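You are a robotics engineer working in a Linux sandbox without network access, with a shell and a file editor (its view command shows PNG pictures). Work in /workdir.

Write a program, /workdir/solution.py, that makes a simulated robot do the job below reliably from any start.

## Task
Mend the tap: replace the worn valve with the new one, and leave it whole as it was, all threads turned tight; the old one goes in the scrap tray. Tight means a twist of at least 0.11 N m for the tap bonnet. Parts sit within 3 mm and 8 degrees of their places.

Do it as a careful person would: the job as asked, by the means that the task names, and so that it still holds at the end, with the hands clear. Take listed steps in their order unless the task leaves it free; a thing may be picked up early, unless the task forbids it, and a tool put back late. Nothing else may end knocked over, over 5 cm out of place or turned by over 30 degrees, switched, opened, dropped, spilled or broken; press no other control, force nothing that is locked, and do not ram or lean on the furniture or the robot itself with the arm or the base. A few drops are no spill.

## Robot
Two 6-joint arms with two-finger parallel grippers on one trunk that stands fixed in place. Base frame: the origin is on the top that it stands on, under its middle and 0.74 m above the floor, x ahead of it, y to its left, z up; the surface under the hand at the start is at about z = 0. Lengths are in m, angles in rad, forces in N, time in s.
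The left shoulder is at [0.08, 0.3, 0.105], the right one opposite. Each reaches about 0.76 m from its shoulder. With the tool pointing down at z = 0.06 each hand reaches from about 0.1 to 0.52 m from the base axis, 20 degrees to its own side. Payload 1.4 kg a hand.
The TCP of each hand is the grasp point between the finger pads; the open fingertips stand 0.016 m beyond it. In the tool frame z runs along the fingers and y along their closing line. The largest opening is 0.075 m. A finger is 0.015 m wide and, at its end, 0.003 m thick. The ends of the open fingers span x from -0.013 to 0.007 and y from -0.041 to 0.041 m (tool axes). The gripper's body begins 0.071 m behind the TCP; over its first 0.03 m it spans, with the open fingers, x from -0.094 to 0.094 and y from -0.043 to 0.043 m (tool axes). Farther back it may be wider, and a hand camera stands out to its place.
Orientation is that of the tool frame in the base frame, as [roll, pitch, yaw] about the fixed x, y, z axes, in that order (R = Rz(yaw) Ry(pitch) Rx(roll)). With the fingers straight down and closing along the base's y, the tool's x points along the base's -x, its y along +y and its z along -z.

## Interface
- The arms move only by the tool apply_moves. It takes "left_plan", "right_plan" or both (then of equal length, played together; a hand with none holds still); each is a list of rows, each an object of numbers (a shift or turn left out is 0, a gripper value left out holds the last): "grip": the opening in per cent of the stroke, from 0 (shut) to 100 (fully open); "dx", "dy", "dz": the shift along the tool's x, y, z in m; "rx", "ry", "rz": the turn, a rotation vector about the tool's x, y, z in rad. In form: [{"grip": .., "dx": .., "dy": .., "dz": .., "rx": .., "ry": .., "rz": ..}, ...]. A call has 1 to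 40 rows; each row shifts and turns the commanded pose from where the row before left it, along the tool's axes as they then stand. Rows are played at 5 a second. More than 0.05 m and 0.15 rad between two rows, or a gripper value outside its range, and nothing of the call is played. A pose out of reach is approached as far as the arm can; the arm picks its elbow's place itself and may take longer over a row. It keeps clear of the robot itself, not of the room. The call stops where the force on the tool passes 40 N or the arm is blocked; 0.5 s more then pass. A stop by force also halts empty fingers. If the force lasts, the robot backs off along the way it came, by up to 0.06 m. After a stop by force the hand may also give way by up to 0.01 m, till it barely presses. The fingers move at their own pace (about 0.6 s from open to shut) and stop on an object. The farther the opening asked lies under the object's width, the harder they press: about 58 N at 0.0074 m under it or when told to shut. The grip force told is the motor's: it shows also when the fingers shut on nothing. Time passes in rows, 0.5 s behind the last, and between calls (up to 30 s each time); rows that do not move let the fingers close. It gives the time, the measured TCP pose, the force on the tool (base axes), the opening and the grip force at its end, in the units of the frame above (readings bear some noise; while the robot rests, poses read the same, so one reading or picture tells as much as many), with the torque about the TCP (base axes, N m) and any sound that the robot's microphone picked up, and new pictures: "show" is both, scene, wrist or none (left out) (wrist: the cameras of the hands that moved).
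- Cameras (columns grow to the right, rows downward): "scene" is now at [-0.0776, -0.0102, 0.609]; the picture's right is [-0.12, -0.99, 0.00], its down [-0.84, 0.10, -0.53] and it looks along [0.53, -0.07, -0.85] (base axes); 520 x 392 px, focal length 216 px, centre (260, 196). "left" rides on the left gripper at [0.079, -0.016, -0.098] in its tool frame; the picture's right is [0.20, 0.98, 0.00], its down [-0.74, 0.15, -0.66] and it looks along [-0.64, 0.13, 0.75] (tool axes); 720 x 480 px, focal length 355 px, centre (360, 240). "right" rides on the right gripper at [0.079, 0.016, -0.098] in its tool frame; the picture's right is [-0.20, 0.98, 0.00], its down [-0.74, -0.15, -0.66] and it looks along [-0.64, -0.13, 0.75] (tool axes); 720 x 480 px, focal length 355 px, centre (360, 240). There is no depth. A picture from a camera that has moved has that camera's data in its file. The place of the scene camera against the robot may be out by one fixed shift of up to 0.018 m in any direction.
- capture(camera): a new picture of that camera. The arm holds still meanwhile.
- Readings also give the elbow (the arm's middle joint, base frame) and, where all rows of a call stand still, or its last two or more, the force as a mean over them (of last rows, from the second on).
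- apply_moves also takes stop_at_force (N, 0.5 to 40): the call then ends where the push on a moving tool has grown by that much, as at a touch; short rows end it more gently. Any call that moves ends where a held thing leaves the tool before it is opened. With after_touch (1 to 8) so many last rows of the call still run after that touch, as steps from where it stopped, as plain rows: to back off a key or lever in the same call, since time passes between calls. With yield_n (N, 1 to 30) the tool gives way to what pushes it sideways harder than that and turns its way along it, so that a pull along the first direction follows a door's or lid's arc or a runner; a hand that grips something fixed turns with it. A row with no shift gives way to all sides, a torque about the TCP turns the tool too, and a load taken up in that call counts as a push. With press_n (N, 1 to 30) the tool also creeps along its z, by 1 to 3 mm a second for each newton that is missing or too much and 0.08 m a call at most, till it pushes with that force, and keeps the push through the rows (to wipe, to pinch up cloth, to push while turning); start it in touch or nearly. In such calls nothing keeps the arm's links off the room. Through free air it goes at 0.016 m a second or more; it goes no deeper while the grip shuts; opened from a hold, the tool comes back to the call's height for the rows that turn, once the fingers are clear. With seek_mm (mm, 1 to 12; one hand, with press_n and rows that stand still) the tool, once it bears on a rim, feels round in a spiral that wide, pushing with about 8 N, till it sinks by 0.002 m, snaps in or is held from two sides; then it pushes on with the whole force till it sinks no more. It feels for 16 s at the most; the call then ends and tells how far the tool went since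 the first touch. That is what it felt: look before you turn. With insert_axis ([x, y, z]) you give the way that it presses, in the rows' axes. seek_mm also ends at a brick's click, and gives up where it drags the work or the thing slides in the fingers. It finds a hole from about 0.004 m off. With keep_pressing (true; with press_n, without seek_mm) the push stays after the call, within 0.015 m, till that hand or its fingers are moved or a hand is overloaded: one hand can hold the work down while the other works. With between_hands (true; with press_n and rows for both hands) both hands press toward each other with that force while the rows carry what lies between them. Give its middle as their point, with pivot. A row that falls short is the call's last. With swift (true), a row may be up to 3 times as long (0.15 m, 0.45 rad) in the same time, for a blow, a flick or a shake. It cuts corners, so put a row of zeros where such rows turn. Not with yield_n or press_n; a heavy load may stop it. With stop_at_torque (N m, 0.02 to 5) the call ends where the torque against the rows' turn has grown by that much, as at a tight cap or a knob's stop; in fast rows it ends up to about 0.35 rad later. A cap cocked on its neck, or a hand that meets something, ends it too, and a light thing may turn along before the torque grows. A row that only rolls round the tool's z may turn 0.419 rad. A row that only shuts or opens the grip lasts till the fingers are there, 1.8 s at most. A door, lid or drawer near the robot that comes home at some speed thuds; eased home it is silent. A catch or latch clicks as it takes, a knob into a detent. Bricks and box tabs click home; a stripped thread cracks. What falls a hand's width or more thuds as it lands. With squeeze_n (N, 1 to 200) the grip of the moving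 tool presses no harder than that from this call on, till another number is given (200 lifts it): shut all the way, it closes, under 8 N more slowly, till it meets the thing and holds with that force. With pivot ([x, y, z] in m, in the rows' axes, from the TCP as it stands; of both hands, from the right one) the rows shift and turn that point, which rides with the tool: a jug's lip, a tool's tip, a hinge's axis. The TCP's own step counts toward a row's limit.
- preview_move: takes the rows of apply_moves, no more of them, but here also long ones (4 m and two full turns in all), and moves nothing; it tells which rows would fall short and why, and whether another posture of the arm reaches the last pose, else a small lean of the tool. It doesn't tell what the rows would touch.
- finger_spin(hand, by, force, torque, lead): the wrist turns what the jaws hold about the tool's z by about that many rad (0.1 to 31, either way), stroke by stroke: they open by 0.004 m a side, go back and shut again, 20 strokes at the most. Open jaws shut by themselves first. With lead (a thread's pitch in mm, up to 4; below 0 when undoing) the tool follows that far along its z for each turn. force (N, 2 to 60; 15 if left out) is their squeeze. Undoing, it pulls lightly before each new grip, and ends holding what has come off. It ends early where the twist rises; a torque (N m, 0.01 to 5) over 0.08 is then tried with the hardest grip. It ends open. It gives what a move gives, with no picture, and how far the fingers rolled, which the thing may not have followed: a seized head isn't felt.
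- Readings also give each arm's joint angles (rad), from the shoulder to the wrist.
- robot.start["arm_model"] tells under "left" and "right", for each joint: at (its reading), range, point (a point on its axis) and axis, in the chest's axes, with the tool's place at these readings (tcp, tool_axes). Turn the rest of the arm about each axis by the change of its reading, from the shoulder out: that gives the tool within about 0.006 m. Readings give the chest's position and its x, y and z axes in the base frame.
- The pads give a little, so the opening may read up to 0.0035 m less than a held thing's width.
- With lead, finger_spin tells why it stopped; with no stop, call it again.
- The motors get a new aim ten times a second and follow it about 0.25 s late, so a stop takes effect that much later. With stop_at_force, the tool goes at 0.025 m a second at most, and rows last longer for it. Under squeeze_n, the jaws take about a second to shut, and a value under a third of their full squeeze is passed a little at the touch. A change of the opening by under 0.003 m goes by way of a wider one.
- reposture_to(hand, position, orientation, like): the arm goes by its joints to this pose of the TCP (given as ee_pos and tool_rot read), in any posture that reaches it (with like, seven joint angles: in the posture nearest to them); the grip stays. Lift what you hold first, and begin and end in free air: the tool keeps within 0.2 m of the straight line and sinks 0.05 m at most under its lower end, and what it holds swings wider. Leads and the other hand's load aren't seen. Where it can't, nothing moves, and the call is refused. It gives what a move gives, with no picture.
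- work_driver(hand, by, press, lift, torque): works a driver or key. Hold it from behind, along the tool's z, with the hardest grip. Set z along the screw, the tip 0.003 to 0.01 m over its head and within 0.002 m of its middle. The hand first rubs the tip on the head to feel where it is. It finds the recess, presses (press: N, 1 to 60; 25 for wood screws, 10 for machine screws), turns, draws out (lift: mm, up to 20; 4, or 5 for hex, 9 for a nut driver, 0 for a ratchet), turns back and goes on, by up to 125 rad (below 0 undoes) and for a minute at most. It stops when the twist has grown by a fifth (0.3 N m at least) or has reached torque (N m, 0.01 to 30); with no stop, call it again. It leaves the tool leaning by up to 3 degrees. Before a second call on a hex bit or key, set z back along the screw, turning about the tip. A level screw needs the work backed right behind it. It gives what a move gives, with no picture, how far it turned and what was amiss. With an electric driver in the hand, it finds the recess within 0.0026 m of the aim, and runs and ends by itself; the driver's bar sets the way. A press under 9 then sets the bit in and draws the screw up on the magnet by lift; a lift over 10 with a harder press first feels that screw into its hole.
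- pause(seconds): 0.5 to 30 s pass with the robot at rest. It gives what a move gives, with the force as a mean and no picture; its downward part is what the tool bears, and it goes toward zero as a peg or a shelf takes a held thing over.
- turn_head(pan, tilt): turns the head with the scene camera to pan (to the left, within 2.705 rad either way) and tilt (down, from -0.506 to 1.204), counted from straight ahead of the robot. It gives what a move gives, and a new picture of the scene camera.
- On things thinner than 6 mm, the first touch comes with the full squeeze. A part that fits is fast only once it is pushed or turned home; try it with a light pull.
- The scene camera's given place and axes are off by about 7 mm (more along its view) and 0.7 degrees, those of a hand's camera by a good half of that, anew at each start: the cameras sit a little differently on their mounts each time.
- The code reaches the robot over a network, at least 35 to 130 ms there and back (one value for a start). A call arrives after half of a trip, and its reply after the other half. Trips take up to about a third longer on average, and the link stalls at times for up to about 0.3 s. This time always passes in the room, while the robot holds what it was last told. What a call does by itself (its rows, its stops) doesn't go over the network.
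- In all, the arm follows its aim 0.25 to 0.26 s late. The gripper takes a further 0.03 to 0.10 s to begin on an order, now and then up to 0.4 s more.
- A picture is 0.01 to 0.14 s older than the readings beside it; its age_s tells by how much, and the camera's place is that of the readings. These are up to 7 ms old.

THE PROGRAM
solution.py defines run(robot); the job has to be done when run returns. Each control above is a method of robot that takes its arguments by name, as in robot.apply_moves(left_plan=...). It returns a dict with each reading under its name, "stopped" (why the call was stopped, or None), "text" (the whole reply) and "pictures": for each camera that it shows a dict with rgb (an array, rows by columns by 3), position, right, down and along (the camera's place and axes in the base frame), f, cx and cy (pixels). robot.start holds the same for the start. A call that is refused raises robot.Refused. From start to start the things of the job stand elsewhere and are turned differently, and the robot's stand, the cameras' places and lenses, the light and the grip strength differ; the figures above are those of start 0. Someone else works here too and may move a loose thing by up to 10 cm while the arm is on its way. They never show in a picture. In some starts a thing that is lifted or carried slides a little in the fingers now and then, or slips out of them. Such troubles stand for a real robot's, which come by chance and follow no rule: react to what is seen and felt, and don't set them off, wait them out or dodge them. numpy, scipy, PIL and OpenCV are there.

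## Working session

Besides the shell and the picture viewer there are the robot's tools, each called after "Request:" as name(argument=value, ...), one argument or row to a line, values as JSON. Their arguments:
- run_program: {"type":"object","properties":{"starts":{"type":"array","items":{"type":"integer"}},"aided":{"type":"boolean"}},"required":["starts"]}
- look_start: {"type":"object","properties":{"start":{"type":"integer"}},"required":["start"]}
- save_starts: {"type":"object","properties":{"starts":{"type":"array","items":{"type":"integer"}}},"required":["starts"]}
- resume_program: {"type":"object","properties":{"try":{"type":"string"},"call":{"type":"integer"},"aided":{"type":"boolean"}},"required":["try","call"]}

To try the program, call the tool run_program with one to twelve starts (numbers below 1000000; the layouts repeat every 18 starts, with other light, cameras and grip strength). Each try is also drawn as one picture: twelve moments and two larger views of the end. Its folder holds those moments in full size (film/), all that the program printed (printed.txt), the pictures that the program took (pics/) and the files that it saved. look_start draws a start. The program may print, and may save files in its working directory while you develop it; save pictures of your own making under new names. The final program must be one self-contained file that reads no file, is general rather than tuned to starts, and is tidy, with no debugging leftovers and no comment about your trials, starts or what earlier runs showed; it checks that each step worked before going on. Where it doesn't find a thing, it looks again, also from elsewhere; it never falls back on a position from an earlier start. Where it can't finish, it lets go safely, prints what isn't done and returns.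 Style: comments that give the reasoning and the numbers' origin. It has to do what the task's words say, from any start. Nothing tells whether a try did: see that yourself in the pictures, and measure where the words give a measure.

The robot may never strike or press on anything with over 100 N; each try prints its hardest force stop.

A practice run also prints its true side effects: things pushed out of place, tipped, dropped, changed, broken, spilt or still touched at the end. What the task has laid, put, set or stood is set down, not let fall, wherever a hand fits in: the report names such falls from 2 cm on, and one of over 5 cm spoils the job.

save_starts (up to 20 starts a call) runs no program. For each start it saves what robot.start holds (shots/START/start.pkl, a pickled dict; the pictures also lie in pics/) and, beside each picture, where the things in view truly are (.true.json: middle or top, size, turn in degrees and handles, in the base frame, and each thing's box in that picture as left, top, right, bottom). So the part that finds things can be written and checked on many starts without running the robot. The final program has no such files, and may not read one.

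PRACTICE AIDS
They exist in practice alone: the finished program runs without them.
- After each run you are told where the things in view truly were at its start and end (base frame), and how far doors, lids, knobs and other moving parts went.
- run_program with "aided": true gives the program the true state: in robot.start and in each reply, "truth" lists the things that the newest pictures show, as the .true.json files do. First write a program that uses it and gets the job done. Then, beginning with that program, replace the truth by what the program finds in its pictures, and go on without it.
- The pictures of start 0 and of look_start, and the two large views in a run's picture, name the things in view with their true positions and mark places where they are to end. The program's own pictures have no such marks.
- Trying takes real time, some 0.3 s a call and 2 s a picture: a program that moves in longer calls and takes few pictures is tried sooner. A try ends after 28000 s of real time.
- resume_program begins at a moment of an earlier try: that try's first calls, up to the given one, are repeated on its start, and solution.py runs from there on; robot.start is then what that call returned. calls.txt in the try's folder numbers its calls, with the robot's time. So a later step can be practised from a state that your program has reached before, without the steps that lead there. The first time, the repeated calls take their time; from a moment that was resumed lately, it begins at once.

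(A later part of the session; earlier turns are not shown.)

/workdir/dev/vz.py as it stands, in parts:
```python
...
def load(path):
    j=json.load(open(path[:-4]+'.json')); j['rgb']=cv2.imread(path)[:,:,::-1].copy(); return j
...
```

```bash
cd /workdir; cat src/50_bench.py src/60_hand.py
```

```text
# ---------------------------------------------------------------- the head's picture

class Bench:
    """What the head's camera tells about the bench: roughly, but all at once."""

    def __init__(self, picture):
        self.view = View(picture, frame_of(picture))
        self.leaflet = self.find_leaflet()

    def find_leaflet(self):
        """The leaflet's pose, from the nearest long edge where the grey bench turns to paper."""
        view, best = self.view, (0.0, None)
        along = np.c_[np.zeros(60), np.linspace(-0.15, 0.15, 60), np.zeros(60)]
        for x in np.arange(0.25, 0.62, 0.002):
            for yaw in np.radians(np.arange(-30, 31, 1.5)):
                T = upright([x, -0.13, 0], yaw)
                near, far = (view.sample(view.light, carried(T, along + [d, 0, 0])) for d in (-0.004, 0.004))
                share = np.clip((far - near) / 0.15, -1, 1).mean()
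                if share > best[0]:
                    best = (share, T)
            if best[0] > 0.6 and x > best[1][0, 3] + 0.01:
                return best[1]
        return best[1]

    def shift(self, error):
        """Line this picture up with the hand's find of the tap. Over 45 mm apart, they are two things."""
        if np.linalg.norm(error[:2]) < 0.045:
            self.view.camera[:2, 3] += error[:2]
            self.leaflet[:2, 3] += error[:2]

    def on_top(self, points):
        """Which points lie in front of the leaflet."""
        return carried(inv(self.leaflet), points)[..., 0] < 0

    def levers(self, foot):
        """Where blue things stand at the lever's height, the nearest to a foot first."""
        view = self.view
        spots = [view.on_level(blob, PATCH[2]).mean(0) for blob in view.blobs(view.blue(), 25)]
        return sorted(spots, key=lambda p: np.linalg.norm((p - foot)[:2]))

    def free(self, points):
        """For points of the bench, how far the plain top reaches all round."""
        view, cell = self.view, 2 * MM
        xs, ys = np.arange(0, 0.5, cell), np.arange(-0.45, 0.15, cell)
        cells = grid(xs, ys, [0.0])
        smooth = view.sample(view.slope, cells, 1.0) < PLAIN
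        smooth = (smooth & self.on_top(cells)).reshape(len(xs), len(ys))
        plain = np.zeros(smooth.shape, np.uint8)
        columns, rows = view.blobs(smooth, 1)[0].T
        plain[rows, columns] = 1
        room = cv2.distanceTransform(np.pad(plain, 1), cv2.DIST_L2, 5)[1:-1, 1:-1] * cell
        i, j = np.round((points[:, :2] - [xs[0], ys[0]]) / cell).astype(int).T
        return room[i, j]


# ---------------------------------------------------------------- handling

# The fingertips, or the foot of a held part, pass 10 mm over the tap from here.
CRUISE = 0.16
PADS = np.array([-1.5, 0, 11]) * MM  # the middle of the pads, 5 mm from their ends, in the tool's frame
ASKEW = 0.35  # a part that leans more than this in the fingers is stood down and taken anew
SQUEEZE = 38  # N; on the bonnet's 18 mm radius the pads then pass on over 0.6 N m


class Hand:
    """Moves the hand, clear of all that is known to be on the bench."""

    def __init__(self, arm, eyes):
        self.arm, self.eyes = arm, eyes
        self.leaflet = leaflet_shape()

    def obstacles(self, but=None):
        eyes = self.eyes
        return [(thing.shape, thing.place) for thing in eyes.on_bench() if thing is not but] + [
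            (eyes.tap_shape(eyes.stack), eyes.tap()), (self.leaflet, eyes.bench.leaflet)]

    @staticmethod
    def clearance(T, opening, obstacles):
        """The hand's least distance from obstacles, on its way straight down to T."""
        points = np.vstack([carried(raised(T, h), hand_points(opening)) for h in (0, 0.02, 0.04, 0.07)])
        return min(shape.distance(carried(inv(place), points)) for shape, place in obstacles)

    @staticmethod
    def off_bench(T, opening, least):
        """T, raised to keep the whole hand so far over the bench; None if that takes over 4 mm."""
        lift = least - carried(T, hand_points(opening))[:, 2].min()
        return raised(T, max(lift, 0)) if lift < 4 * MM else None

    def route(self, T, height=CRUISE):
        """Up, across and over T; round the arm's own foot, and without a turn past the wrist's stop."""
        arm = self.arm
        ends = [pose([*end[:2, 3], max(height, end[2, 3])], end[:3, :3]) for end in (arm.tool(), T)]
        foot = np.r_[arm.points[0, :2], 0]
        radii = [np.linalg.norm((end[:3, 3] - foot)[:2]) for end in ends]
        yaws = [arm.bearing(end[:3, 3]) + wrap(yaw_of(end) - arm.bearing(end[:3, 3])) for end in ends]
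        leans = [rotvec(tool_at([0, 0, 0], yaw)[:3, :3].T @ end[:3, :3]) for yaw, end in zip(yaws, ends)]
        rise = int(np.ceil((ends[0][2, 3] - arm.tool()[2, 3]) / 0.02))
        poses = [nudged(arm.tool(), gap(arm.tool(), ends[0]) * k / rise) for k in range(1, rise + 1)]
        n = int(max(np.linalg.norm(gap(*ends)[:3]) / 0.025, abs(yaws[1] - yaws[0]) / 0.13)) + 1
        for s in np.arange(1, n + 1) / n:
            p, yaw, lean = ((1 - s) * a + s * b for a, b in ([end[:3, 3] for end in ends], yaws, leans))
            out = (p - foot) * [1, 1, 0]
            p = p + out * max(min(*radii, 0.17) / np.linalg.norm(out) - 1, 0)
            poses.append(tool_at(p, yaw) @ pose(R=rot(lean)))
        return poses

    def travel(self, T, opening=None, height=CRUISE):
        self.arm.follow(self.route(T, height), opening)

    def reaches(self, T, margin):
        """Ask the robot whether the way to T, and a margin round T, keep clear of its own body."""
        arm = self.arm
        route = self.route(T)
        poses = route[2::3] + [route[-1], nudged(T, gap(T, route[-1]) / 2)]
        poses += [pose(d) @ T for d in grid([-margin, margin], [-margin, margin], [-margin / 2])]
        reply = arm.robot.preview_move(right_plan=arm.rows([arm.solve(way, lean=True) for way in poses]))
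        return "fall short" not in reply["text"]

    def choose(self, options, opening, but=None, least=4 * MM):
        """The best of (cost, tool pose) options: more clearance counts, up to 15 mm."""
        arm, obstacles, ranked = self.arm, self.obstacles(but), []
        for cost, T in options:
            # The wrist and the forearm have no model here; a limit on the lean keeps them high.
            roll, lean = abs(wrap(yaw_of(T) - arm.bearing(T[:3, 3]))), np.arccos(min(-T[2, 2], 1))
            if roll < 1.95 and lean < 0.65 and arm.room(arm.solve(T)) > 0.03:
                clear = self.clearance(T, opening, obstacles)
                if clear > least:
                    ranked.append((cost - min(clear, 15 * MM) / (5 * MM), T))
        ranked.sort(key=lambda option: option[0])
        return next((T for margin in (6 * MM, 0) for _, T in ranked[:30] if self.reaches(T, margin)), None)

    def in_sight(self, T, part, place):
        """The share of a part's edges that other things leave open to the camera at T."""
        eye = (T @ self.arm.seat())[:3, 3]
        points = carried(place, part.shape.points)
        hidden = np.zeros(len(points), bool)
        for shape, where in self.obstacles(part):
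            hidden |= shape.hides(carried(inv(where), points), carried(inv(where), eye))
        return 1 - hidden.mean()

    @staticmethod
    def grasp(part, place, yaw, pitch=0.0):
        """The tool's pose with the pads on a part that is at this place."""
        return tool_at(carried(place, UP * part.hold), yaw, pitch) @ pose(-PADS)

    def holds(self, part):
        """The pads give a little, so the opening may differ from the part's width by 3 mm."""
        return abs(self.arm.width - part.width) < 3 * MM

    def close_on(self, part, place):
        """Shut the fingers on a part that is at this place."""
        arm = self.arm
        arm.relax(0, squeeze_n=SQUEEZE)
        if not self.holds(part):
            arm.grip(0)
        if not self.holds(part):
            raise Trouble(f"the fingers missed the {part.name}")
        part.in_hand = part.gripped = inv(arm.tool()) @ place
        part.in_hand[1, 3] = 0
        part.place, self.eyes.held = None, part

    def look(self):
        """A picture with a part in hand, which must still be there."""
        part = self.eyes.held
        if not self.holds(part):
            raise Trouble(f"the {part.name} has left the fingers")
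        return self.eyes.look()

    def look_down(self, spot, T):
        """A picture of a spot on the way to the tool pose T. A leaning hand would look past it."""
        leans = askew(self.eyes.held.in_hand) > ASKEW
        self.travel(tool_at(spot, yaw_of(T)) if leans else T)
        return self.look()

    def let_go(self, part):
        """The push is taken off first, or the soft arm would spring forward as the fingers open."""
        self.arm.relax()
        self.arm.grip(part.opening)
        self.eyes.held = None

    def lower(self, T, beyond=5 * MM):
        """Come down onto T and aim so far beyond it; gives the height over T where the tool rests.

        The arm gives about 1 mm per newton. Going in stages, and ending where
        the tool lags, keeps the push on an obstacle under 8 N.
        """
        over = self.arm.tool()[2, 3] - T[2, 3]
        while True:
            aim = over - 7 * MM if over > 3 * MM else -beyond
            self.arm.move(raised(T, aim), pace=1.5 * MM, free=False)
            over = self.arm.tool()[2, 3] - T[2, 3]
            if aim == -beyond or over > aim + 3.5 * MM:
                return over
```

```bash
cd /workdir; cat src/70_job.py; cat dev/tail.py dev/x_drop2.py dev/mk.sh
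```

```text
# ---------------------------------------------------------------- the job

PITCH = 2 * MM      # of the bonnet's right-hand thread
THREAD = 6 * MM     # three turns
HALF_STROKE = 1.8   # the wrist rolls 2.06 rad either way
# The wrist's friction reads as 0.05 to 0.1 N m, so this is well over the 0.11 asked for.
TIGHT = 0.27
# Reach, bearing and roll of poses from which the hand's camera covers the whole bench.
LOOKOUTS = [(0.2, 0.9, 0), (0.28, 0.6, 0), (0.13, 1.2, -0.6), (0.28, 1.2, 0.6), (0.13, 0, 1.2),
            (0.28, 0.6, -0.6), (0.28, 1.2, 1.2), (0.2, 0, -1.2), (0.28, 0.9, -1.8), (0.28, 0.3, -1.2)]


class Job:
    """The steps of the repair, and what to do when one fails."""

    def __init__(self, robot):
        self.arm = Arm(robot)
        valve = dict(seat=73, entry=95, slack=1.2, width=7.8, hold=32)
        self.worn = Part("worn valve", valve_shape(), **valve, tint=BROWN)
        self.valve = Part("new valve", valve_shape(), **valve)
        self.spring = Part("spring", spring_shape(), seat=89, entry=120, slack=1.6, width=13, hold=15,
                           coiled=True)
        self.bonnet = Part("bonnet", bonnet_shape(), seat=84, entry=95, slack=0.7, width=36, hold=9, rise=11)
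        self.lever = Part("lever", lever_shape(), seat=111.5, entry=125.5, slack=1, width=28.2, hold=8,
                          rise=4, tint=BLUE, bladed=True)
        self.tray = Thing("scrap tray", tray_shape())
        self.bench = Bench(robot.turn_head(pan=-0.45, tilt=1.1)["pictures"]["scene"])
        self.eyes = Eyes(self.arm, self.bench, [self.worn, self.spring, self.bonnet, self.lever],
                         [self.valve], self.tray)
        self.hand = Hand(self.arm, self.eyes)
        self.tried = []  # the tool poses of pick-ups so far: a second attempt comes from another side

    # -------------------------------------------------------- looking

    def over_tap(self, roll):
        p = self.eyes.tap()[:3, 3]
        return tool_at(p + UP * CRUISE, self.arm.bearing(p) + roll)

    def lookout(self, reach, bearing, roll):
        return upright(self.arm.points[0] * [1, 1, 0], bearing) @ tool_at([reach, 0, CRUISE], roll)

    def find_tap(self):
        """Find the tap by its blue lever: where the head saw one, else anywhere within reach."""
        arm, eyes, bench = self.arm, self.eyes, self.bench
        for spot in bench.levers(arm.points[0])[:2] + [self.lookout(*at)[:3, 3] for at in LOOKOUTS[:5]]:
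            # The arm may still be 15 mm out, so this first look is from higher up.
            self.hand.travel(tool_at([*spot[:2], 0.19], arm.bearing(spot)), STROKE, 0.19)
            view = eyes.snap()
            if not eyes.see_fingers(view):
                eyes.see_fingers(view, search=True)
            if eyes.find_tap(view):
                return spot
        raise Trouble("the tap was not found")

    def survey(self):
        """Find everything. Seeing the tap from very different postures also calibrates the arm."""
        arm, eyes, bench = self.arm, self.eyes, self.bench
        eyes.see_fingers(eyes.snap(), search=True)
        spot = self.find_tap()
        bearing, seen = arm.bearing(eyes.tap()[:3, 3]), 0
        for T in (self.over_tap(-1.2), self.lookout(0.13, bearing, 0), self.lookout(0.3, bearing + 0.6, -1.9),
                  self.over_tap(0.3), self.over_tap(1.5)):
            self.hand.travel(T)
            view = eyes.snap()
            eyes.see_fingers(view)
            seen += eyes.see_tap(view, reach=12) or eyes.see_tap(view)
            if self.valve.place is None:
                eyes.find(view, self.valve)
        if seen < 3:
            raise Trouble("the tap was not seen well enough to work on it")
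        bench.shift(carried(eyes.tap(), PATCH) - spot)
        eyes.find_tray(bench.view)
        for thing in (self.tray, self.valve):
            if thing.place is None:
                self.search(thing)

    def search(self, thing):
        """Look from one place after another, first from those that face where it last was."""
        if thing.place is not None:
            thing.last, thing.place = thing.place[:3, 3], None
        poses = [self.lookout(*at) for at in LOOKOUTS]
        if thing.last is not None:
            # The middle of the picture falls on the bench 0.12 m ahead of the fingers.
            poses.sort(key=lambda T: np.linalg.norm((carried(T, [-0.12, 0, 0]) - thing.last)[:2]))
        best, views = CLEAR + 0.05, []
        for T in poses:
            self.hand.travel(T, None if self.eyes.held else STROKE)
            views.append(self.eyes.look())
            best = max(best, self.eyes.find(views[-1], thing, best))
            if best > SURE:
                return
        # Look-alikes are commoner for a part on its side, so that comes last.
        # A lever on its side or back could not be put on again by one hand.
        for view in views if thing not in (self.tray, self.lever) else ():
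            best = max(best, self.eyes.find(view, thing, best, fallen=True))
        if thing.place is None:
            raise Trouble(f"the {thing.name} was not found")

    def check_place(self, part, reach):
        """Is a loose part where it is thought to be? If not, it is looked for."""
        view = self.eyes.look()
        if self.eyes.see(view, part, reach):
            return True
        if not self.eyes.find(view, part):
            self.search(part)
        return False

    def see_on_tap(self, part):
        """Look for a part on the tap, from up to three sides."""
        eyes = self.eyes
        if part in eyes.stack:
            eyes.unstack(part)
        for roll in (0.0, -1.0, 1.0):
            self.hand.travel(self.over_tap(roll), STROKE)
            if eyes.see_on_tap(eyes.look(), part):
                return True
        return False

    # -------------------------------------------------------- on the bench

    def grasps(self, part, opening):
        """(cost, tool pose) options for a loose part.

        Most of all the fingers should be along its axis. Then the lever's blade should
        point back, the camera have a clear view, and the wrist be near its middle.
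        """
        hand, place = self.hand, part.place
        yaws, pitches = np.arange(0, 2 * np.pi, 0.2), [0, -0.25, 0.25, -0.5, 0.5]
        if lying(place):
            yaws = np.arctan2(place[1, 2], place[0, 2]) + np.array([0, np.pi])
            pitches = np.linspace(-0.6, 0.6, 13)
        elif part.bladed:
            yaws = heading(place) + np.array([0, -0.35, 0.35, np.pi])
        for yaw, pitch in grid(yaws, pitches):
            T = hand.off_bench(hand.grasp(part, place, yaw, pitch), opening, 2 * MM)
            # Leaning toward a lying part's foot, the fingers would shut on that.
            if T is not None and askew(inv(T) @ place) < 1.65:
                cost = 6 * askew(inv(T) @ place) + 0.5 * abs(wrap(yaw - self.arm.bearing(T[:3, 3])))
                cost += 3 * part.bladed * abs(wrap(yaw - heading(place)))
                cost += 2 * sum(alike(T, other) for other in self.tried)
                yield cost - 3 * hand.in_sight(raised(T, 0.02), part, place), T

    def pick_up(self, part):
        """Come down on a loose part, looking on the way, for someone may move it."""
        arm, hand = self.arm, self.hand
        if part.place is None:
            self.search(part)
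        # Close to other things, a narrow opening may still get in.
        for opening, clear in ((part.opening, 4 * MM), (part.width + 9 * MM, 0)):
            T = hand.choose(self.grasps(part, opening), opening, part, clear)
            if T is not None:
                break
        else:
            self.search(part)
            raise Trouble(f"the {part.name} is out of reach")
        self.tried.append(T)
        grasp = inv(part.place) @ T
        hand.travel(T, opening)
        for height, reach in ((75 * MM, 12), (30 * MM, 4), (0, 0)):
            arm.move(raised(part.place @ grasp, height), pace=12 * MM)
            if not self.check_place(part, reach):
                raise Trouble(f"the {part.name} was not where it had been")
        arm.trim(part.place @ grasp)
        hand.close_on(part, part.place)
        arm.move(raised(arm.tool(), 20 * MM), pace=8 * MM)
        hand.look()

    def stand(self, part, spot, least):
        """The best tool pose for standing the held part on a spot, or None.

        A part that was taken lying needs a hand that leans far over. Where the
        bench is in the way of that, the part is let go tilted and rocks upright.
        """
        hand, bearing, options = self.hand, self.arm.bearing(spot), []
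        lean = np.arctan2(-part.in_hand[0, 2], -part.in_hand[2, 2])
        for yaw, tilt in grid(np.arange(0, 2 * np.pi, 0.3), np.linspace(0, lean, 1 + int(abs(lean) / 0.1))):
            T = part.resting(spot, rot(UP * yaw) @ rot(part.in_hand[1, :3] * tilt)) @ inv(part.in_hand)
            T = hand.off_bench(T, part.opening, 0)
            if T is not None:
                # The lever is to be taken again with its blade toward the arm.
                roll = wrap((yaw if part.bladed else yaw_of(T)) - bearing)
                options.append((20 * abs(tilt) + 0.5 * abs(roll), T))
        return hand.choose(options, part.opening, least=least)

    def set_down(self, part, T):
        """Lower the held part from over the tool pose T until it stands, and let go."""
        arm, eyes, hand = self.arm, self.eyes, self.hand
        if askew(part.in_hand) > ASKEW:
            hand.travel(T)
        arm.move(raised(T, 15 * MM), pace=15 * MM)
        view = hand.look()
        if part is self.worn and not eyes.see_tray(view, unseen=True):
            raise Trouble("the scrap tray is not where it had been")
        hand.lower(T, 7 * MM)
        place = arm.tool() @ part.in_hand
        hand.let_go(part)
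        part.place = upright([*place[:2, 3], carried(place, part.corners)[:, 2].min()], heading(place))
        part.cov = spread(2, 0.5, 0.02, 0.05)
        arm.move(raised(arm.tool(), 25 * MM), pace=8 * MM)
        self.check_place(part, 6)

    def free_spots(self, part, bare):
        """Spots for the held part with so much bare bench round them, the best first.

        The hand reaches straight down from 0.17 to 0.38 m off the arm's foot. Near the
        tap the arm's errors are known best, but the hand needs 0.1 m beside its bracket.
        """
        spots = grid(np.arange(0.1, 0.4, 0.01), np.arange(-0.33, 0.05, 0.01), [0.0])
        reach = np.linalg.norm((spots - self.arm.points[0])[:, :2], axis=1)
        cost = away = np.linalg.norm(spots - carried(self.eyes.tap(), [0.015, 0, 0]), axis=1)
        if askew(part.in_hand) > ASKEW:
            # A leaning hand needs all the room it can get, also from the robot's trunk.
            others = [np.linalg.norm(spots - thing.place[:3, 3], axis=1) for thing in self.eyes.on_bench()]
            cost = -np.min([away - 0.05, reach - 0.15, *others], 0)
        good = (self.bench.free(spots) > bare) & (reach > 0.17) & (reach < 0.38) & (away > 0.1)
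        return spots[good][np.argsort(cost[good])][::2]

    def park(self, part):
        """Stand the held part on bare bench: a hand's room from everything, or else a finger's."""
        taken = [thing.place[:3, 3] for thing in self.eyes.on_bench()]
        for bare, apart, clear in ((0.03, 0.085, 12 * MM), (0.015, 0.05, 4 * MM)):
            for spot in self.free_spots(part, bare):
                if any(np.linalg.norm(spot - other) < apart for other in taken):
                    continue
                T = self.stand(part, spot, clear)
                if T is None:
                    continue
                if self.eyes.see_room(self.hand.look_down(spot, T), spot):
                    self.set_down(part, T)
                    return
                taken.append(spot)
        raise Trouble(f"there is no room to set the {part.name} down")

    def scrap(self, part):
        """Stand the held part in the middle of the tray, whose floor is 4 mm thick."""
        eyes, hand, tray = self.eyes, self.hand, self.tray
        for _ in range(3):
            if tray.place is not None:
                spot = carried(tray.place, UP * 4 * MM)
                T = self.stand(part, spot, 4 * MM)
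                if T is not None and eyes.see_tray(hand.look_down(spot, T)):
                    break
            self.search(tray)
        else:
            raise Trouble("the scrap tray is out of reach")
        self.set_down(part, T)
        if not self.scrapped(part):
            raise Trouble(f"the {part.name} is not in the tray")

    def scrapped(self, part):
        return part.place is not None and self.eyes.in_tray(carried(part.place, part.middle))

    # -------------------------------------------------------- at the tap

    def grip_on_tap(self, part, roll, height=CRUISE):
        """Grip the tap's top part where it sits. Height 0: the open fingers are round it already."""
        arm, eyes, hand = self.arm, self.eyes, self.hand
        yaw = eyes.facing if part is self.lever else arm.bearing(eyes.tap()[:3, 3]) + roll

        def goal(over=0.0):
            return hand.grasp(part, raised(eyes.tap(), part.level + over), yaw)
        hand.travel(goal(), part.opening, height)
        if height:
            arm.move(goal(10 * MM), pace=10 * MM)
            eyes.look()
            arm.move(goal(), pace=4 * MM)
        arm.trim(goal())
        hand.close_on(part, eyes.tap() @ upright(UP * part.level, part.heading))

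    def turn_bonnet(self, angle, pace, push=0.0):
        """Turn the held bonnet round the tap's axis, following the thread."""
        arm, axis, part = self.arm, self.eyes.tap(), self.bonnet
        T, n = inv(axis) @ raised(arm.tool(), -push), int(np.ceil(abs(angle) / pace))
        angles = angle * np.arange(1, n + 1) / n
        arm.follow([axis @ upright(UP * PITCH * a / (2 * np.pi), a) @ T for a in angles], free=False)
        part.level = np.clip(part.level + PITCH * angle / (2 * np.pi), part.seat, part.seat + THREAD)

    def undo_bonnet(self):
        """Stroke by stroke, until the bonnet follows a light pull (6 mm of aim, about 8 N).

        On its thread it gives by under 1 mm; once free it rises by about 4 mm or more.
        """
        arm, part = self.arm, self.bonnet
        for stroke in range(9):
            self.grip_on_tap(part, -HALF_STROKE, 0 if stroke else CRUISE)
            self.turn_bonnet(2 * HALF_STROKE, 0.14)
            if part.level > part.seat + THREAD - MM:
                T = arm.tool()
                arm.move(raised(T, 6 * MM), pace=2 * MM, free=False)
                if arm.tool()[2, 3] - T[2, 3] > 2.5 * MM:
                    return
            self.hand.let_go(part)
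        raise Trouble("the bonnet does not come undone")

    def take_off(self, part):
        """Lift the tap's top part off, slowly while it is still guided. The lever pops off at 5 to 8 N."""
        arm, hand = self.arm, self.hand
        if part is self.bonnet:
            self.undo_bonnet()
        else:
            self.grip_on_tap(part, 0.0)
        arm.move(raised(arm.tool(), max(part.entry - part.level, 0) + 3 * MM), pace=3 * MM, free=False)
        self.eyes.unstack(part)
        hand.travel(arm.tool())
        hand.look()

    def lead_in(self, part, roll, level):
        """Bring the held part down into its place until it rests, with its foot at that level.

        A part that misses is lifted and tried a little aside, in a widening
        spiral; dragged over the rim it would tilt in the fingers.
        """
        arm, eyes, hand = self.arm, self.eyes, self.hand
        yaw = 0.0  # of the part on the tap: only the lever's matters, the others suit the wrist
        if part is not self.lever:
            yaw = arm.bearing(eyes.tap()[:3, 3]) + roll - yaw_of(inv(part.in_hand)) - eyes.facing

        def goal(level, aside=np.zeros(3)):
            return eyes.tap() @ upright(aside + UP * level, yaw) @ inv(part.in_hand)
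        if askew(part.in_hand) > ASKEW or arm.room(arm.solve(goal(level))) < 0.01:
            raise Trouble(f"the {part.name} is held awkwardly")
        hand.travel(goal(level))
        hand.look()
        for attempt in range(14):
            arm.move(goal(part.entry + 4 * MM), pace=4 * MM)
            hand.look()
            aside = rot(UP * 2.4 * attempt)[:, 0] * 0.6 * part.slack * np.sqrt(max(attempt - 1, 0))
            arm.trim(goal(part.entry + 2 * MM, aside), 0.35 * MM, part.in_hand[:3, 3])
            arm.dip(arm.tool()[2, 3] - goal(part.entry - 3 * MM)[2, 3])
            if hand.lower(goal(level, aside)) < 2 * MM:
                part.level = level
                eyes.stack.append(part)
                return goal(level)
        raise Trouble(f"the {part.name} does not go into its place")

    def snap_on(self, part):
        """Press the lever home, in steps of about 5 N, until it is heard to snap."""
        self.arm.heard = ""
        T = self.lead_in(part, 0.0, part.seat + MM)
        for beyond in (10, 15, 20):
            self.hand.lower(T, beyond * MM)
            if "snap" in self.arm.heard:
                return
        raise Trouble("the lever does not snap on")

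    def screw_on(self, part):
        """Turn the bonnet down under a light push: quickly at first, then feeling for the twist."""
        arm, twist = self.arm, 0.0
        self.lead_in(part, HALF_STROKE, part.seat + THREAD)
        for stroke in range(8):
            if stroke:
                self.hand.let_go(part)
                self.grip_on_tap(part, HALF_STROKE, 0)
            left, push = 2 * HALF_STROKE, 3 * MM
            while left > 0.01:
                # The twist rises over the last 0.4 rad, and steeply at the very end.
                step = 1.2 if part.level > part.seat + 1.5 * MM else 0.15 if twist < 0.14 else 0.05
                self.turn_bonnet(-min(step, left), 0.14 if step > 1 else 0.075, push)
                left, push, twist = left - step, 0.0, max(twist, arm.reply["right_ft_torque"][2])
                if twist > TIGHT:
                    return
        raise Trouble("the bonnet does not get tight")

    # -------------------------------------------------------- the steps

    def remove(self, part):
        """A part that has fallen on the bench may stay there, unless it is the worn valve."""
        if part in self.eyes.stack:
            self.take_off(part)
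        elif part is self.worn and not self.scrapped(part):
            self.pick_up(part)
        else:
            return
        (self.scrap if part is self.worn else self.park)(part)

    def install(self, part):
        """Put a part on the tap, and see that it sits within 3 mm and 5 degrees (the task allows 8)."""
        if part in self.eyes.stack:
            self.take_off(part)
        else:
            self.pick_up(part)
        if part is self.bonnet:
            self.screw_on(part)
        elif part is self.lever:
            self.snap_on(part)
        else:
            self.lead_in(part, 0.0, part.seat)
        self.hand.let_go(part)
        if not self.see_on_tap(part) or part.level > part.seat + 3 * MM or abs(part.heading) > 0.09:
            raise Trouble(f"the {part.name} does not sit in its place")
        part.level = part.seat

    def free_hand(self, part):
        """After a trouble: leave the part where it is safe, on the tap or on the bench."""
        arm, eyes, hand = self.arm, self.eyes, self.hand
        if eyes.held and hand.holds(part) and part not in eyes.stack:
            self.park(part)
        elif eyes.held or arm.reply["right_grasp_force"] > 5:
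            if part.place is None:
                part.last = arm.tool()[:3, 3]
            hand.let_go(part)
        hand.travel(arm.tool())

    def recover(self, part):
        """After a trouble: empty the hand, and see where the part has got to."""
        self.free_hand(part)
        if part.place is None and not self.see_on_tap(part):
            self.search(part)

    def forget(self):
        """After a survey that failed, nothing that it learnt is trusted."""
        self.arm.forget()
        self.valve.place = self.tray.place = None

    @staticmethod
    def persist(step, recover, attempts, *part):
        """Do a step; after a trouble, recover and begin it anew."""
        for attempt in range(1, attempts + 1):
            try:
                if attempt > 1:
                    recover(*part)
                return step(*part)
            except Trouble as trouble:
                if attempt == attempts:
                    raise
                print(f"Trying again, since {trouble}.")

    def give_up(self, part):
        """Empty the hand. Failing a good spot, the part goes straight down until something bears it."""
        arm, hand = self.arm, self.hand
        with suppress(Trouble):
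            self.free_hand(part)
        with suppress(Trouble):
            if self.eyes.held:
                height = carried(arm.tool() @ part.in_hand, part.corners)[:, 2].min()
                hand.lower(raised(arm.tool(), -height))
                hand.let_go(part)

    def mend(self):
        """All steps in their order; the hand ends 0.1 m over the tap, clear of everything."""
        steps = [(self.remove, part) for part in (self.lever, self.bonnet, self.spring, self.worn)]
        steps += [(self.install, part) for part in (self.valve, self.spring, self.bonnet, self.lever)]
        try:
            self.persist(self.survey, self.forget, 3)
            while steps:
                self.persist(steps[0][0], self.recover, 8, steps[0][1])
                steps.pop(0)
            print("The tap is mended.")
        except Trouble as trouble:
            print(f"Stopped, since {trouble}. Not done:",
                  ", ".join(f"{step.__name__} the {part.name}" for step, part in steps))
            self.give_up(steps[0][1])
        with suppress(Trouble):
            self.hand.travel(self.arm.tool(), height=0.22)


def run(robot):
    Job(robot).mend()


# ======================= dev tail =======================
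import pickle as _pk, traceback as _tb, sys as _sys, functools as _ft, time as _time
np.set_printoptions(precision=1, suppress=True, linewidth=220)
LOG=[]; TXT=[]; NCALL=[0]; JOB=[None]; CHK={}
def say(*a): TXT.append(f'[{NCALL[0]}] '+' '.join(str(x) for x in a))
class Spy:
    def __init__(s,r): s._r=r; s.start=r.start; s.Refused=r.Refused; s.truth={}
    def __getstate__(s): return {}
    def __getattr__(s,name):
        if name.startswith('_'): raise AttributeError(name)
        f=getattr(s._r,name)
        def call(**kw):
            o=f(**kw); NCALL[0]+=1
            if o.get('truth'): s.truth={t['name']:t for t in o['truth']}
            rec={k:v for k,v in o.items() if k not in('pictures',)}
            rec['pictures']={c:{k:(cv2.imencode('.png',np.asarray(v))[1].tobytes() if k=='rgb' else v) for k,v in p.items()} for c,p in (o.get('pictures') or {}).items()}
            j=JOB[0]; stk=[]; fr=_sys._getframe(1)
            while fr is not None and fr.f_code.co_name!='run':
                if fr.f_code.co_name not in('w','<genexpr>'): stk.append(fr.f_code.co_name)
                fr=fr.f_back
            info={'stack':stk[::-1]}
            if j is not None and hasattr(j,'eyes'):
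                e=j.eyes; info.update(state=j.arm.state.copy(),q=j.arm.q.copy(),aim=j.arm.aim.copy(),width=j.arm.width,held=e.held and (e.held.name,e.held.in_hand.copy()),
                    places={t.name:t.place.copy() for t in e.on_bench()},parts=[p.name for p in e.stack])
            LOG.append((name,kw,rec,info))
            extra=[l for l in o.get('text','').split('\n') if not l.startswith(('time_s','left_','right_','chest','head pan','right joints allow'))]
            if name!='preview_move' and name!='capture' and (o.get('stopped') or any(extra)): say('  !',name,'>'.join(stk[::-1][1:]),'|',o.get('stopped'),'|',' '.join(extra)[:300])
            return o
        return call
def _wrap(cls,name,before=None,after=None):
    f=getattr(cls,name)
    @_ft.wraps(f)
    def w(s,*a,**k):
        if before: before(s,*a,**k)
        r=f(s,*a,**k)
        if after: after(s,r,*a,**k)
        return r
    setattr(cls,name,w)
def _nm(a): return ' '.join(x.name for x in a if isinstance(x,Thing))
LAST=[None]
def _fit(s,r,*a,**k): LAST[0]=r
_wrap(View,'fit',after=_fit)
def _cal(s,r,v,shape,place,*a,**k):
    d,_,sh=LAST[0]
    if place==s.tap: d=gap(pose(UP*.1),nudged(np.eye(4),d)@pose(UP*.1))
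    say('   cal','tap' if place==s.tap else 'fing',int(r),f'{sh:.2f}',d*1000)
_wrap(Eyes,'calibrate',after=_cal)
def _see(s,r,v,p,*a,**k): say('   see',p.name,int(r),f'{LAST[0][2]:.2f}',LAST[0][0]*1000,None if p.place is None else p.place[:3,3]*1000)
_wrap(Eyes,'see',after=_see)
_wrap(Eyes,'find',after=lambda s,r,v,p,*a,**k: say('   find',p.name,'%.2f'%r,None if p.place is None else p.place[:3,3]*1000))
_N=[0]
_wrap(Arm,'trim',before=lambda *a,**k:_N.__setitem__(0,NCALL[0]),after=lambda s,r,T,w=0,tip=(0,0,0): say('   trim',NCALL[0]-_N[0],(carried(s.tool(),tip)-carried(T,tip))*1000,gap(T,s.tool())[3:]*1000))
def _foot(j): 
    p=j.eyes.held; return ((j.arm.tool()@p.in_hand)[:3,3]-j.eyes.tap()[:3,3]-UP*p.entry)*1000
_wrap(Arm,'dip',after=lambda s,r,*a: say('   dip',_foot(JOB[0])))
_wrap(Eyes,'see_held',after=lambda s,r,v: say('   held',int(r),f'{LAST[0][2]:.2f}',s.held.in_hand[:3,3]*1000,s.held.in_hand[:2,2]*1000,round(np.degrees(wrap(heading(s.held.in_hand)-np.pi)),1) if s.held.bladed else ''))
_wrap(Hand,'lower',after=lambda s,r,T,*a,**k: say('   lower',gap(T,s.arm.tool())*1000,s.arm.reply['right_ft_force']))
_wrap(Hand,'close_on',after=lambda s,r,p,*a,**k: say('   close',p.name,s.arm.width,p.in_hand[:3,3]*1000))
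_wrap(Eyes,'see_on_tap',after=lambda s,r,v,p: say('   on_tap',p.name,r and (round((p.level-p.seat)*1000,1),round(np.degrees(p.heading),1))))
_wrap(Eyes,'see_tray',after=lambda s,r,v,**k: say('   tray',int(r)))
_room=Eyes.see_room
def _rm(s,v,p): r=_room(v,p); say('   room',int(r)); return r
Eyes.see_room=_rm
_wrap(Job,'screw_on',after=lambda s,r,p: say('   twist',s.arm.reply['right_ft_torque'][2]))
_init=Trouble.__init__
def _tr(s,*a): _init(s,*a); say('TROUBLE',*a)
Trouble.__init__=_tr
def _step(name):
    def before(s,*a,**k):
        say(name,_nm(a),'t=%.0f'%s.arm.reply['time_s'])
        pass
    return before
def _state(j):
    a=j.arm; e=j.eyes
    return dict(arm={k:v for k,v in a.__dict__.items() if k not in('robot','reply')},stack=[p.name for p in e.stack],untouched=e.untouched,held=e.held and e.held.name,
        things={t.name:{k:v for k,v in t.__dict__.items() if k in('place','cov','in_hand','gripped','level','last','heading')} for t in e.parts+[e.tray]})
for _n,_f in list(vars(Job).items()):
    if callable(_f) and _n not in('__init__','mend','over_tap','free_spots','persist','check_place','lookout','stand','grasps','turn_bonnet','scrapped','grip_on_tap','remove','install'): _wrap(Job,_n,before=_step(_n))
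_wrap(Job,'__init__',before=lambda s,*a: JOB.__setitem__(0,s))
_run=run
def run(robot):
    spy=Spy(robot); t0=_time.process_time()
    try: _run(spy)
    except Exception:
        say(_tb.format_exc()); print(_tb.format_exc()[-600:])
    finally:
        say('cpu',round(_time.process_time()-t0),'pics',sum(len(l[2]['pictures']) for l in LOG))
        st={k:v for k,v in robot.start.items()}
        _pk.dump(dict(start=st,log=LOG,chk=CHK),open('log.pkl','wb')); open('log.txt','w').write('\n'.join(TXT)+'\n')

# drop parts on the way, behind the program's back
_DROP={}
_travel=Hand.travel
def _trav(s,T,opening=None,height=CRUISE):
    p=s.eyes.held
    if not _DROP:
        rng=np.random.default_rng(int(abs(s.arm.q[0])*1e7)); _DROP.update({'rng':rng,'worn valve':'scrap','new valve':'lead_in'})
        _DROP[['spring','bonnet'][rng.integers(2)]]=['park','lead_in'][rng.integers(2)]
    if p is not None and _DROP.get(p.name) in (_sys._getframe(1).f_code.co_name,_sys._getframe(2).f_code.co_name):
        route=s.route(T,height); up=[i for i,w in enumerate(route) if w[2,3]>=height-1e-6][0]
        tap=s.eyes.tap()[:3,3]
        far=[i for i in range(up,len(route)) if np.linalg.norm((route[i][:3,3]-tap-[.02,0,0])[:2])>.085]
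        if far:
            k=far[_DROP['rng'].integers(len(far))] if p.name!='worn valve' else far[0]
            _DROP[p.name]=None
            s.arm.follow(route[:k+1]); s.arm.grip(p.width+6*MM); say('DROPPED',p.name,route[k][:3,3]*1000); s.arm.grip(0)
    _travel(s,T,opening,height)
Hand.travel=_trav
#!/bin/bash
cd /workdir; cat src/*.py dev/tail.py "$@" > solution.py; python3 -c "import solution" && echo ok
```

```bash
cd /workdir; cat dev/x_reach.py; tail -40 runs/029_start8107/log.txt | cut -c1-260; cat dev/lg.py dev/ed.py; python3 - <<'E'
import pickle,numpy as np
np.set_printoptions(precision=3,suppress=True)
d=pickle.load(open('/workdir/runs/030_start2/log.pkl','rb'))
m=d['start']['arm_model']['right']
for k,v in m.items(): print(k,np.array(v))
E
```

```text
def _mend(s):
    s.survey(); arm,hand,part=s.arm,s.hand,s.valve
    for shift,at in ((0,None),(-0.003,LOOKOUTS[-1]),(-0.012,LOOKOUTS[-1])):
        if at: hand.travel(s.lookout(*at),STROKE)
        place=part.place.copy(); part.place=pose([shift,0,0])@place
        say('SHIFT',shift,part.place[:3,3]*1000)
        obst=hand.obstacles(part); rows=[]
        for cost,T in s.grasps(part,part.opening):
            roll=wrap(yaw_of(T)-arm.bearing(T[:3,3])); 
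            if abs(roll)<1.95 and arm.room(arm.solve(T))>0.03:
                clear=hand.clearance(T,part.opening,obst)
                if clear>4*MM: rows.append((cost-min(clear,15*MM)/(5*MM),roll,T))
        rows.sort(key=lambda r:r[0])
        for k,(c,roll,T) in enumerate(rows):
            ok=hand.reaches(T,0); txt=LOG[-1][2]['text']
            pitch=np.arcsin(T[:3,2]@[np.cos(yaw_of(T)),np.sin(yaw_of(T)),0])
            say(k,'%.2f roll %.2f pitch %.2f'%(c,roll,pitch),'OK' if ok else '--',len(LOG[-1][1]['right_plan']),'' if ok else txt[:230].replace('\n',' '))
        part.place=place
Job.mend=_mend
[244] 50 -3.57 roll 1.79 pitch -0.25 -- 15 right hand would fall short: row 9, 10, 11, 12, 13, 14, 15 (row 9: joint 4 at its end (1 is at the shoulder); short by 0.026 m and 2.74 rad; no clear posture reaches the last pose from here)
[245] 51 -3.57 roll -1.86 pitch -0.25 -- 9 right hand would fall short: row 4, 5, 6, 7, 8, 9 (row 4: joint 4 at its end (1 is at the shoulder); short by 0.018 m and 2.775 rad; no clear posture reaches the last pose from here)
[246] 52 -3.54 roll -1.92 pitch 0.25 -- 9 right hand would fall short: row 4, 5, 6, 7, 8, 9 (row 4: joint 4 at its end (1 is at the shoulder); short by 0.033 m and 2.618 rad; no clear posture reaches the last pose from here)
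[247] 53 -3.42 roll 0.01 pitch -0.25 -- 10 right hand would fall short: row 6, 7, 8, 9, 10 (row 6: the arm would meet the robot's body; short by 0.01 m and 0.087 rad; no clear posture reaches the last pose from here)
[248] 54 -3.24 roll -0.58 pitch -0.25 -- 9 right hand would fall short: row 5, 6, 7, 8, 9 (row 5: the arm would meet the robot's body; short by 0.032 m and 0.297 rad; another posture of the arm reaches the last pose)
[249] 55 -3.18 roll 0.21 pitch -0.25 -- 11 right hand would fall short: row 7, 8, 9, 10, 11 (row 7: the arm would meet the robot's body; short by 0.022 m and 0.192 rad; no clear posture reaches the last pose from here)
[250] 56 -2.93 roll 0.01 pitch 0.50 -- 10 right hand would fall short: row 6, 7, 8, 9, 10 (row 6: the arm would meet the robot's body; short by 0.047 m and 0.0 rad; no clear posture reaches the last pose from here)
[251] 57 -2.83 roll -0.21 pitch 0.50 -- 9 right hand would fall short: row 6, 7, 8, 9 (row 6: the arm would meet the robot's body; short by 0.054 m and 0.0 rad; no clear posture reaches the last pose from here)
[252] 58 -2.83 roll 0.23 pitch 0.50 -- 11 right hand would fall short: row 7, 8, 9, 10, 11 (row 7: the arm would meet the robot's body; short by 0.044 m and 0.0 rad; no clear posture reaches the last pose from here)
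[253] 59 -2.72 roll 0.44 pitch 0.50 -- 11 right hand would fall short: row 7, 8, 9, 10, 11 (row 7: the arm would meet the robot's body; short by 0.019 m and 0.035 rad; no clear posture reaches the last pose from here)
[254] 60 -2.72 roll -0.42 pitch 0.50 -- 9 right hand would fall short: row 5, 6, 7, 8, 9 (row 5: the arm would meet the robot's body; short by 0.01 m and 0.017 rad; no clear posture reaches the last pose from here)
[255] 61 -2.64 roll -0.84 pitch -0.50 -- 9 right hand would fall short: row 5, 6, 7, 8, 9 (row 5: the arm would meet the robot's body; short by 0.041 m and 0.506 rad; another posture of the arm reaches the last pose)
[256] 62 -2.63 roll 0.66 pitch 0.50 -- 12 right hand would fall short: row 6, 7, 8, 9, 10, 11, 12 (row 6: joint 4 at its end (1 is at the shoulder); short by 0.035 m and 2.461 rad; no clear posture reaches the last pose from here)
[257] 63 -2.62 roll -0.64 pitch 0.50 -- 9 right hand would fall short: row 4, 5, 6, 7, 8, 9 (row 4: joint 4 at its end (1 is at the shoulder); short by 0.016 m and 1.344 rad; no clear posture reaches the last pose from here)
[258] 64 -2.58 roll -0.73 pitch 0.50 -- 9 right hand would fall short: row 4, 5, 6, 7, 8, 9 (row 4: joint 4 at its end (1 is at the shoulder); short by 0.008 m and 2.915 rad; no clear posture reaches the last pose from here)
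[259] 65 -2.54 roll 0.97 pitch -0.50 -- 13 right hand would fall short: row 9, 10, 11, 12, 13 (row 9: the arm would meet the robot's body; short by 0.044 m and 0.541 rad; no clear posture reaches the last pose from here)
[260] 66 -2.53 roll 0.87 pitch 0.50 -- 12 right hand would fall short: row 7, 8, 9, 10, 11, 12 (row 7: joint 4 at its end (1 is at the shoulder); short by 0.014 m and 2.321 rad; no clear posture reaches the last pose from here)
[261] 67 -2.53 roll -1.03 pitch -0.50 -- 9 right hand would fall short: row 5, 6, 7, 8, 9 (row 5: the arm would meet the robot's body; short by 0.051 m and 0.611 rad; no clear posture reaches the last pose from here; it does with the tool turned by [-0.209, 0.
[262] 68 -2.48 roll -0.94 pitch 0.50 -- 9 right hand would fall short: row 4, 5, 6, 7, 8, 9 (row 4: joint 4 at its end (1 is at the shoulder); short by 0.018 m and 3.019 rad; no clear posture reaches the last pose from here)
[263] 69 -2.45 roll -0.38 pitch -0.25 OK 9 
[264] 70 -2.44 roll 1.08 pitch 0.50 -- 13 right hand would fall short: row 7, 8, 9, 10, 11, 12, 13 (row 7: joint 4 at its end (1 is at the shoulder); short by 0.025 m and 2.496 rad; no clear posture reaches the last pose from here)
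[265] 71 -2.42 roll 0.40 pitch -0.25 -- 11 right hand would fall short: row 7, 8, 9, 10, 11 (row 7: the arm would meet the robot's body; short by 0.018 m and 0.157 rad; no clear posture reaches the last pose from here)
[266] 72 -2.42 roll 1.17 pitch -0.50 -- 13 right hand would fall short: row 9, 10, 11, 12, 13 (row 9: the arm would meet the robot's body; short by 0.043 m and 0.506 rad; no clear posture reaches the last pose from here)
[267] 73 -2.42 roll -1.23 pitch -0.50 -- 9 right hand would fall short: row 5, 6, 7, 8, 9 (row 5: the arm would meet the robot's body; short by 0.055 m and 0.663 rad; no clear posture reaches the last pose from here)
[268] 74 -2.38 roll -1.15 pitch 0.50 -- 9 right hand would fall short: row 4, 5, 6, 7, 8, 9 (row 4: joint 4 at its end (1 is at the shoulder); short by 0.008 m and 2.635 rad; no clear posture reaches the last pose from here)
[269] 75 -2.35 roll 1.29 pitch 0.50 -- 13 right hand would fall short: row 7, 8, 9, 10, 11, 12, 13 (row 7: joint 4 at its end (1 is at the shoulder); short by 0.026 m and 2.321 rad; no clear posture reaches the last pose from here)
[270] 76 -2.31 roll 1.36 pitch -0.50 -- 14 right hand would fall short: row 10, 11, 12, 13, 14 (row 10: the arm would meet the robot's body; short by 0.044 m and 0.75 rad; no clear posture reaches the last pose from here)
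[271] 77 -2.31 roll -1.43 pitch -0.50 -- 9 right hand would fall short: row 4, 5, 6, 7, 8, 9 (row 4: joint 4 at its end (1 is at the shoulder); short by 0.016 m and 2.67 rad; no clear posture reaches the last pose from here)
[272] 78 -2.29 roll -1.35 pitch 0.50 -- 9 right hand would fall short: row 5, 6, 7, 8, 9 (row 5: the arm would meet the robot's body; short by 0.064 m and 0.367 rad; no clear posture reaches the last pose from here)
[273] 79 -2.26 roll 1.49 pitch 0.50 -- 14 right hand would fall short: row 8, 9, 10, 11, 12, 13, 14 (row 8: joint 4 at its end (1 is at the shoulder); short by 0.028 m and 2.321 rad; no clear posture reaches the last pose from here)
[274] 80 -2.20 roll 1.56 pitch -0.50 -- 14 right hand would fall short: row 9, 10, 11, 12, 13, 14 (row 9: joint 4 at its end (1 is at the shoulder); short by 0.017 m and 2.81 rad; no clear posture reaches the last pose from here)
[275] 81 -2.20 roll -1.63 pitch -0.50 -- 9 right hand would fall short: row 4, 5, 6, 7, 8, 9 (row 4: joint 4 at its end (1 is at the shoulder); short by 0.018 m and 2.705 rad; no clear posture reaches the last pose from here)
[276] 82 -2.17 roll 0.78 pitch -0.50 -- 12 right hand would fall short: row 8, 9, 10, 11, 12 (row 8: the arm would meet the robot's body; short by 0.035 m and 0.436 rad; no clear posture reaches the last pose from here)
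[277] 83 -2.12 roll -0.64 pitch -0.50 -- 9 right hand would fall short: row 5, 6, 7, 8, 9 (row 5: the arm would meet the robot's body; short by 0.028 m and 0.332 rad; another posture of the arm reaches the last pose)
[278] 84 -2.09 roll 1.76 pitch -0.50 -- 15 right hand would fall short: row 9, 10, 11, 12, 13, 14, 15 (row 9: joint 4 at its end (1 is at the shoulder); short by 0.022 m and 2.74 rad; no clear posture reaches the last pose from here)
[279] 85 -2.08 roll -1.83 pitch -0.50 -- 9 right hand would fall short: row 4, 5, 6, 7, 8, 9 (row 4: joint 4 at its end (1 is at the shoulder); short by 0.029 m and 2.496 rad; no clear posture reaches the last pose from here)
[280] 86 -1.90 roll 0.01 pitch -0.50 -- 10 right hand would fall short: row 7, 8, 9, 10 (row 7: the arm would meet the robot's body; short by 0.043 m and 0.035 rad; no clear posture reaches the last pose from here)
[281] 87 -1.80 roll -0.56 pitch -0.50 -- 9 right hand would fall short: row 5, 6, 7, 8, 9 (row 5: the arm would meet the robot's body; short by 0.021 m and 0.244 rad; another posture of the arm reaches the last pose)
[282] 88 -1.14 roll 0.20 pitch -0.50 -- 11 right hand would fall short: row 8, 9, 10, 11 (row 8: the arm would meet the robot's body; short by 0.052 m and 0.035 rad; no clear posture reaches the last pose from here)
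[282] cpu 26 pics 8
import sys,glob,pickle,time,json,os
sys.path.insert(0,'/workdir/dev')
exec(''.join(open(f).read() for f in sorted(glob.glob('/workdir/src/*.py'))))
import vz
np.set_printoptions(precision=1, suppress=True, linewidth=220)
class R: pass
class Run:
    def __init__(s,name):
        s.dir=f'/workdir/runs/{name}'; d=pickle.load(open(s.dir+'/log.pkl','rb')); s.start,s.log,s.chk=d['start'],[None]+d['log'],d['chk']
        r=R(); r.start=s.start; s.arm=Arm(r)
    def at(s,k,after=False):
        "arm as at reply k (state before that reply was used)"
        name,kw,o,info=s.log[k]; a=s.arm
        if 'q' in info: a.q=info['q'].copy(); a.state=info['state'].copy(); a.width=info['width']; a.aim=info['aim']
        if after and k+1<len(s.log): a.state=s.log[k+1][3]['state'].copy()
        if 'right_ee_pos' in o: a.read(o)
        return a
    def pic(s,k,cam='right'):
        p=dict(s.log[k][2]['pictures'][cam]); p['rgb']=cv2.imdecode(np.frombuffer(p['rgb'],np.uint8),-1); return p
    def view(s,k):
        a=s.at(k,True); return View(s.pic(k),a.tool()@a.seat())
    def truth(s,k): return {t['name']:t for t in s.log[k][2].get('truth') or []}
    def pics(s): return [k for k in range(1,len(s.log)) if 'right' in s.log[k][2]['pictures']]
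SH={'lever':lever_shape,'bonnet':bonnet_shape,'spring':spring_shape,'new valve':valve_shape,'worn valve':valve_shape}
def crop(v,shape,T,s=4,half=60,draw=True,label='',gain=1.3,extra=None):
    c=v.project(carried(T,np.vstack(shape.corners))); c=(c.min(0)+c.max(0))/2
    x,y=np.clip(c.round().astype(int),half,[720-half,480-half]); box=(x-half,y-half,x+half,y+half)
    im=vz.zoom(v.rgb,box,s,gain,grid=0)
    if draw: vz.dots(im,box,s,v.edges(shape,T)[1],(255,0,0),1.3)
    if extra is not None: vz.dots(im,box,s,v.project(extra),(0,255,0),1.3)
    cv2.putText(im,label,(5,15),0,.5,(255,255,0)); return im
def job_at(r,k):
    "a Job with the knowledge it had when picture k came"
    class RB:
        start=r.start
        def turn_head(s,**kw): return {'pictures':{'scene':r.pic(1,'scene')}}
    if not hasattr(r,'job'): r.job=Job(RB())
    j=r.job; a=r.at(k); i=r.log[k][3]; cov=j.arm.cov
    j.arm.q,j.arm.state,j.arm.width=a.q.copy(),a.state.copy(),a.width
    by={t.name:t for t in j.eyes.parts+[j.tray]}
    for t in by.values(): t.place=i['places'].get(t.name)
    j.eyes.stack[:]=[by[n] for n in i['parts']]
    j.eyes.untouched=min(len(l[3]['parts']) for l in r.log[1:k+1] if 'parts' in l[3])
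    j.eyes.held=i['held'] and by[i['held'][0]]
    if j.eyes.held: j.eyes.held.in_hand=j.eyes.held.gripped=i['held'][1]
    return j,j.eyes.aimed(View(r.pic(k),None))
def sub(f,a,b):
    f='/workdir/'+f; s=open(f).read(); assert s.count(a)==1,(f,a,s.count(a)); open(f,'w').write(s.replace(a,b))
def between(f,a,b,new):
    f='/workdir/'+f; s=open(f).read(); i=s.index(a); j=s.index(b,i) if b else len(s); open(f,'w').write(s[:i]+new+s[j:])
HEAD,ARM,SHAPE,MOD,VIEW,EYES,BENCH,HAND,JOB=['src/'+n+'.py' for n in '00_head 10_arm 20_shape 25_models 30_view 40_eyes 50_bench 60_hand 70_job'.split()]
at [0.007 0.443 0.    1.287 1.429 1.564 0.009]
range [[-2.583  3.019]
 [-1.536  2.059]
 [ 0.     0.   ]
 [ 0.035  3.054]
 [-1.536  1.536]
 [ 0.035  3.107]
 [-2.059  2.059]]
point [[ 0.06  -0.3   -0.041]
 [ 0.08  -0.3    0.   ]
 [ 0.08  -0.3    0.   ]
 [ 0.193 -0.299  0.238]
 [ 0.445 -0.297  0.259]
 [ 0.483 -0.297  0.184]
 [ 0.443 -0.297  0.15 ]]
axis [[ 0.     0.     1.   ]
 [-0.007  1.     0.   ]
 [ 0.     0.     0.   ]
 [-0.007  1.     0.   ]
 [-0.007  1.     0.   ]
 [-1.    -0.007  0.018]
 [-0.018  0.007 -1.   ]]
slides [False False False False False False False]
tcp [ 0.396 -0.296  0.019]
tool_axes [[-1.     0.002  0.018]
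 [ 0.002  1.     0.007]
 [-0.018  0.007 -1.   ]]
```

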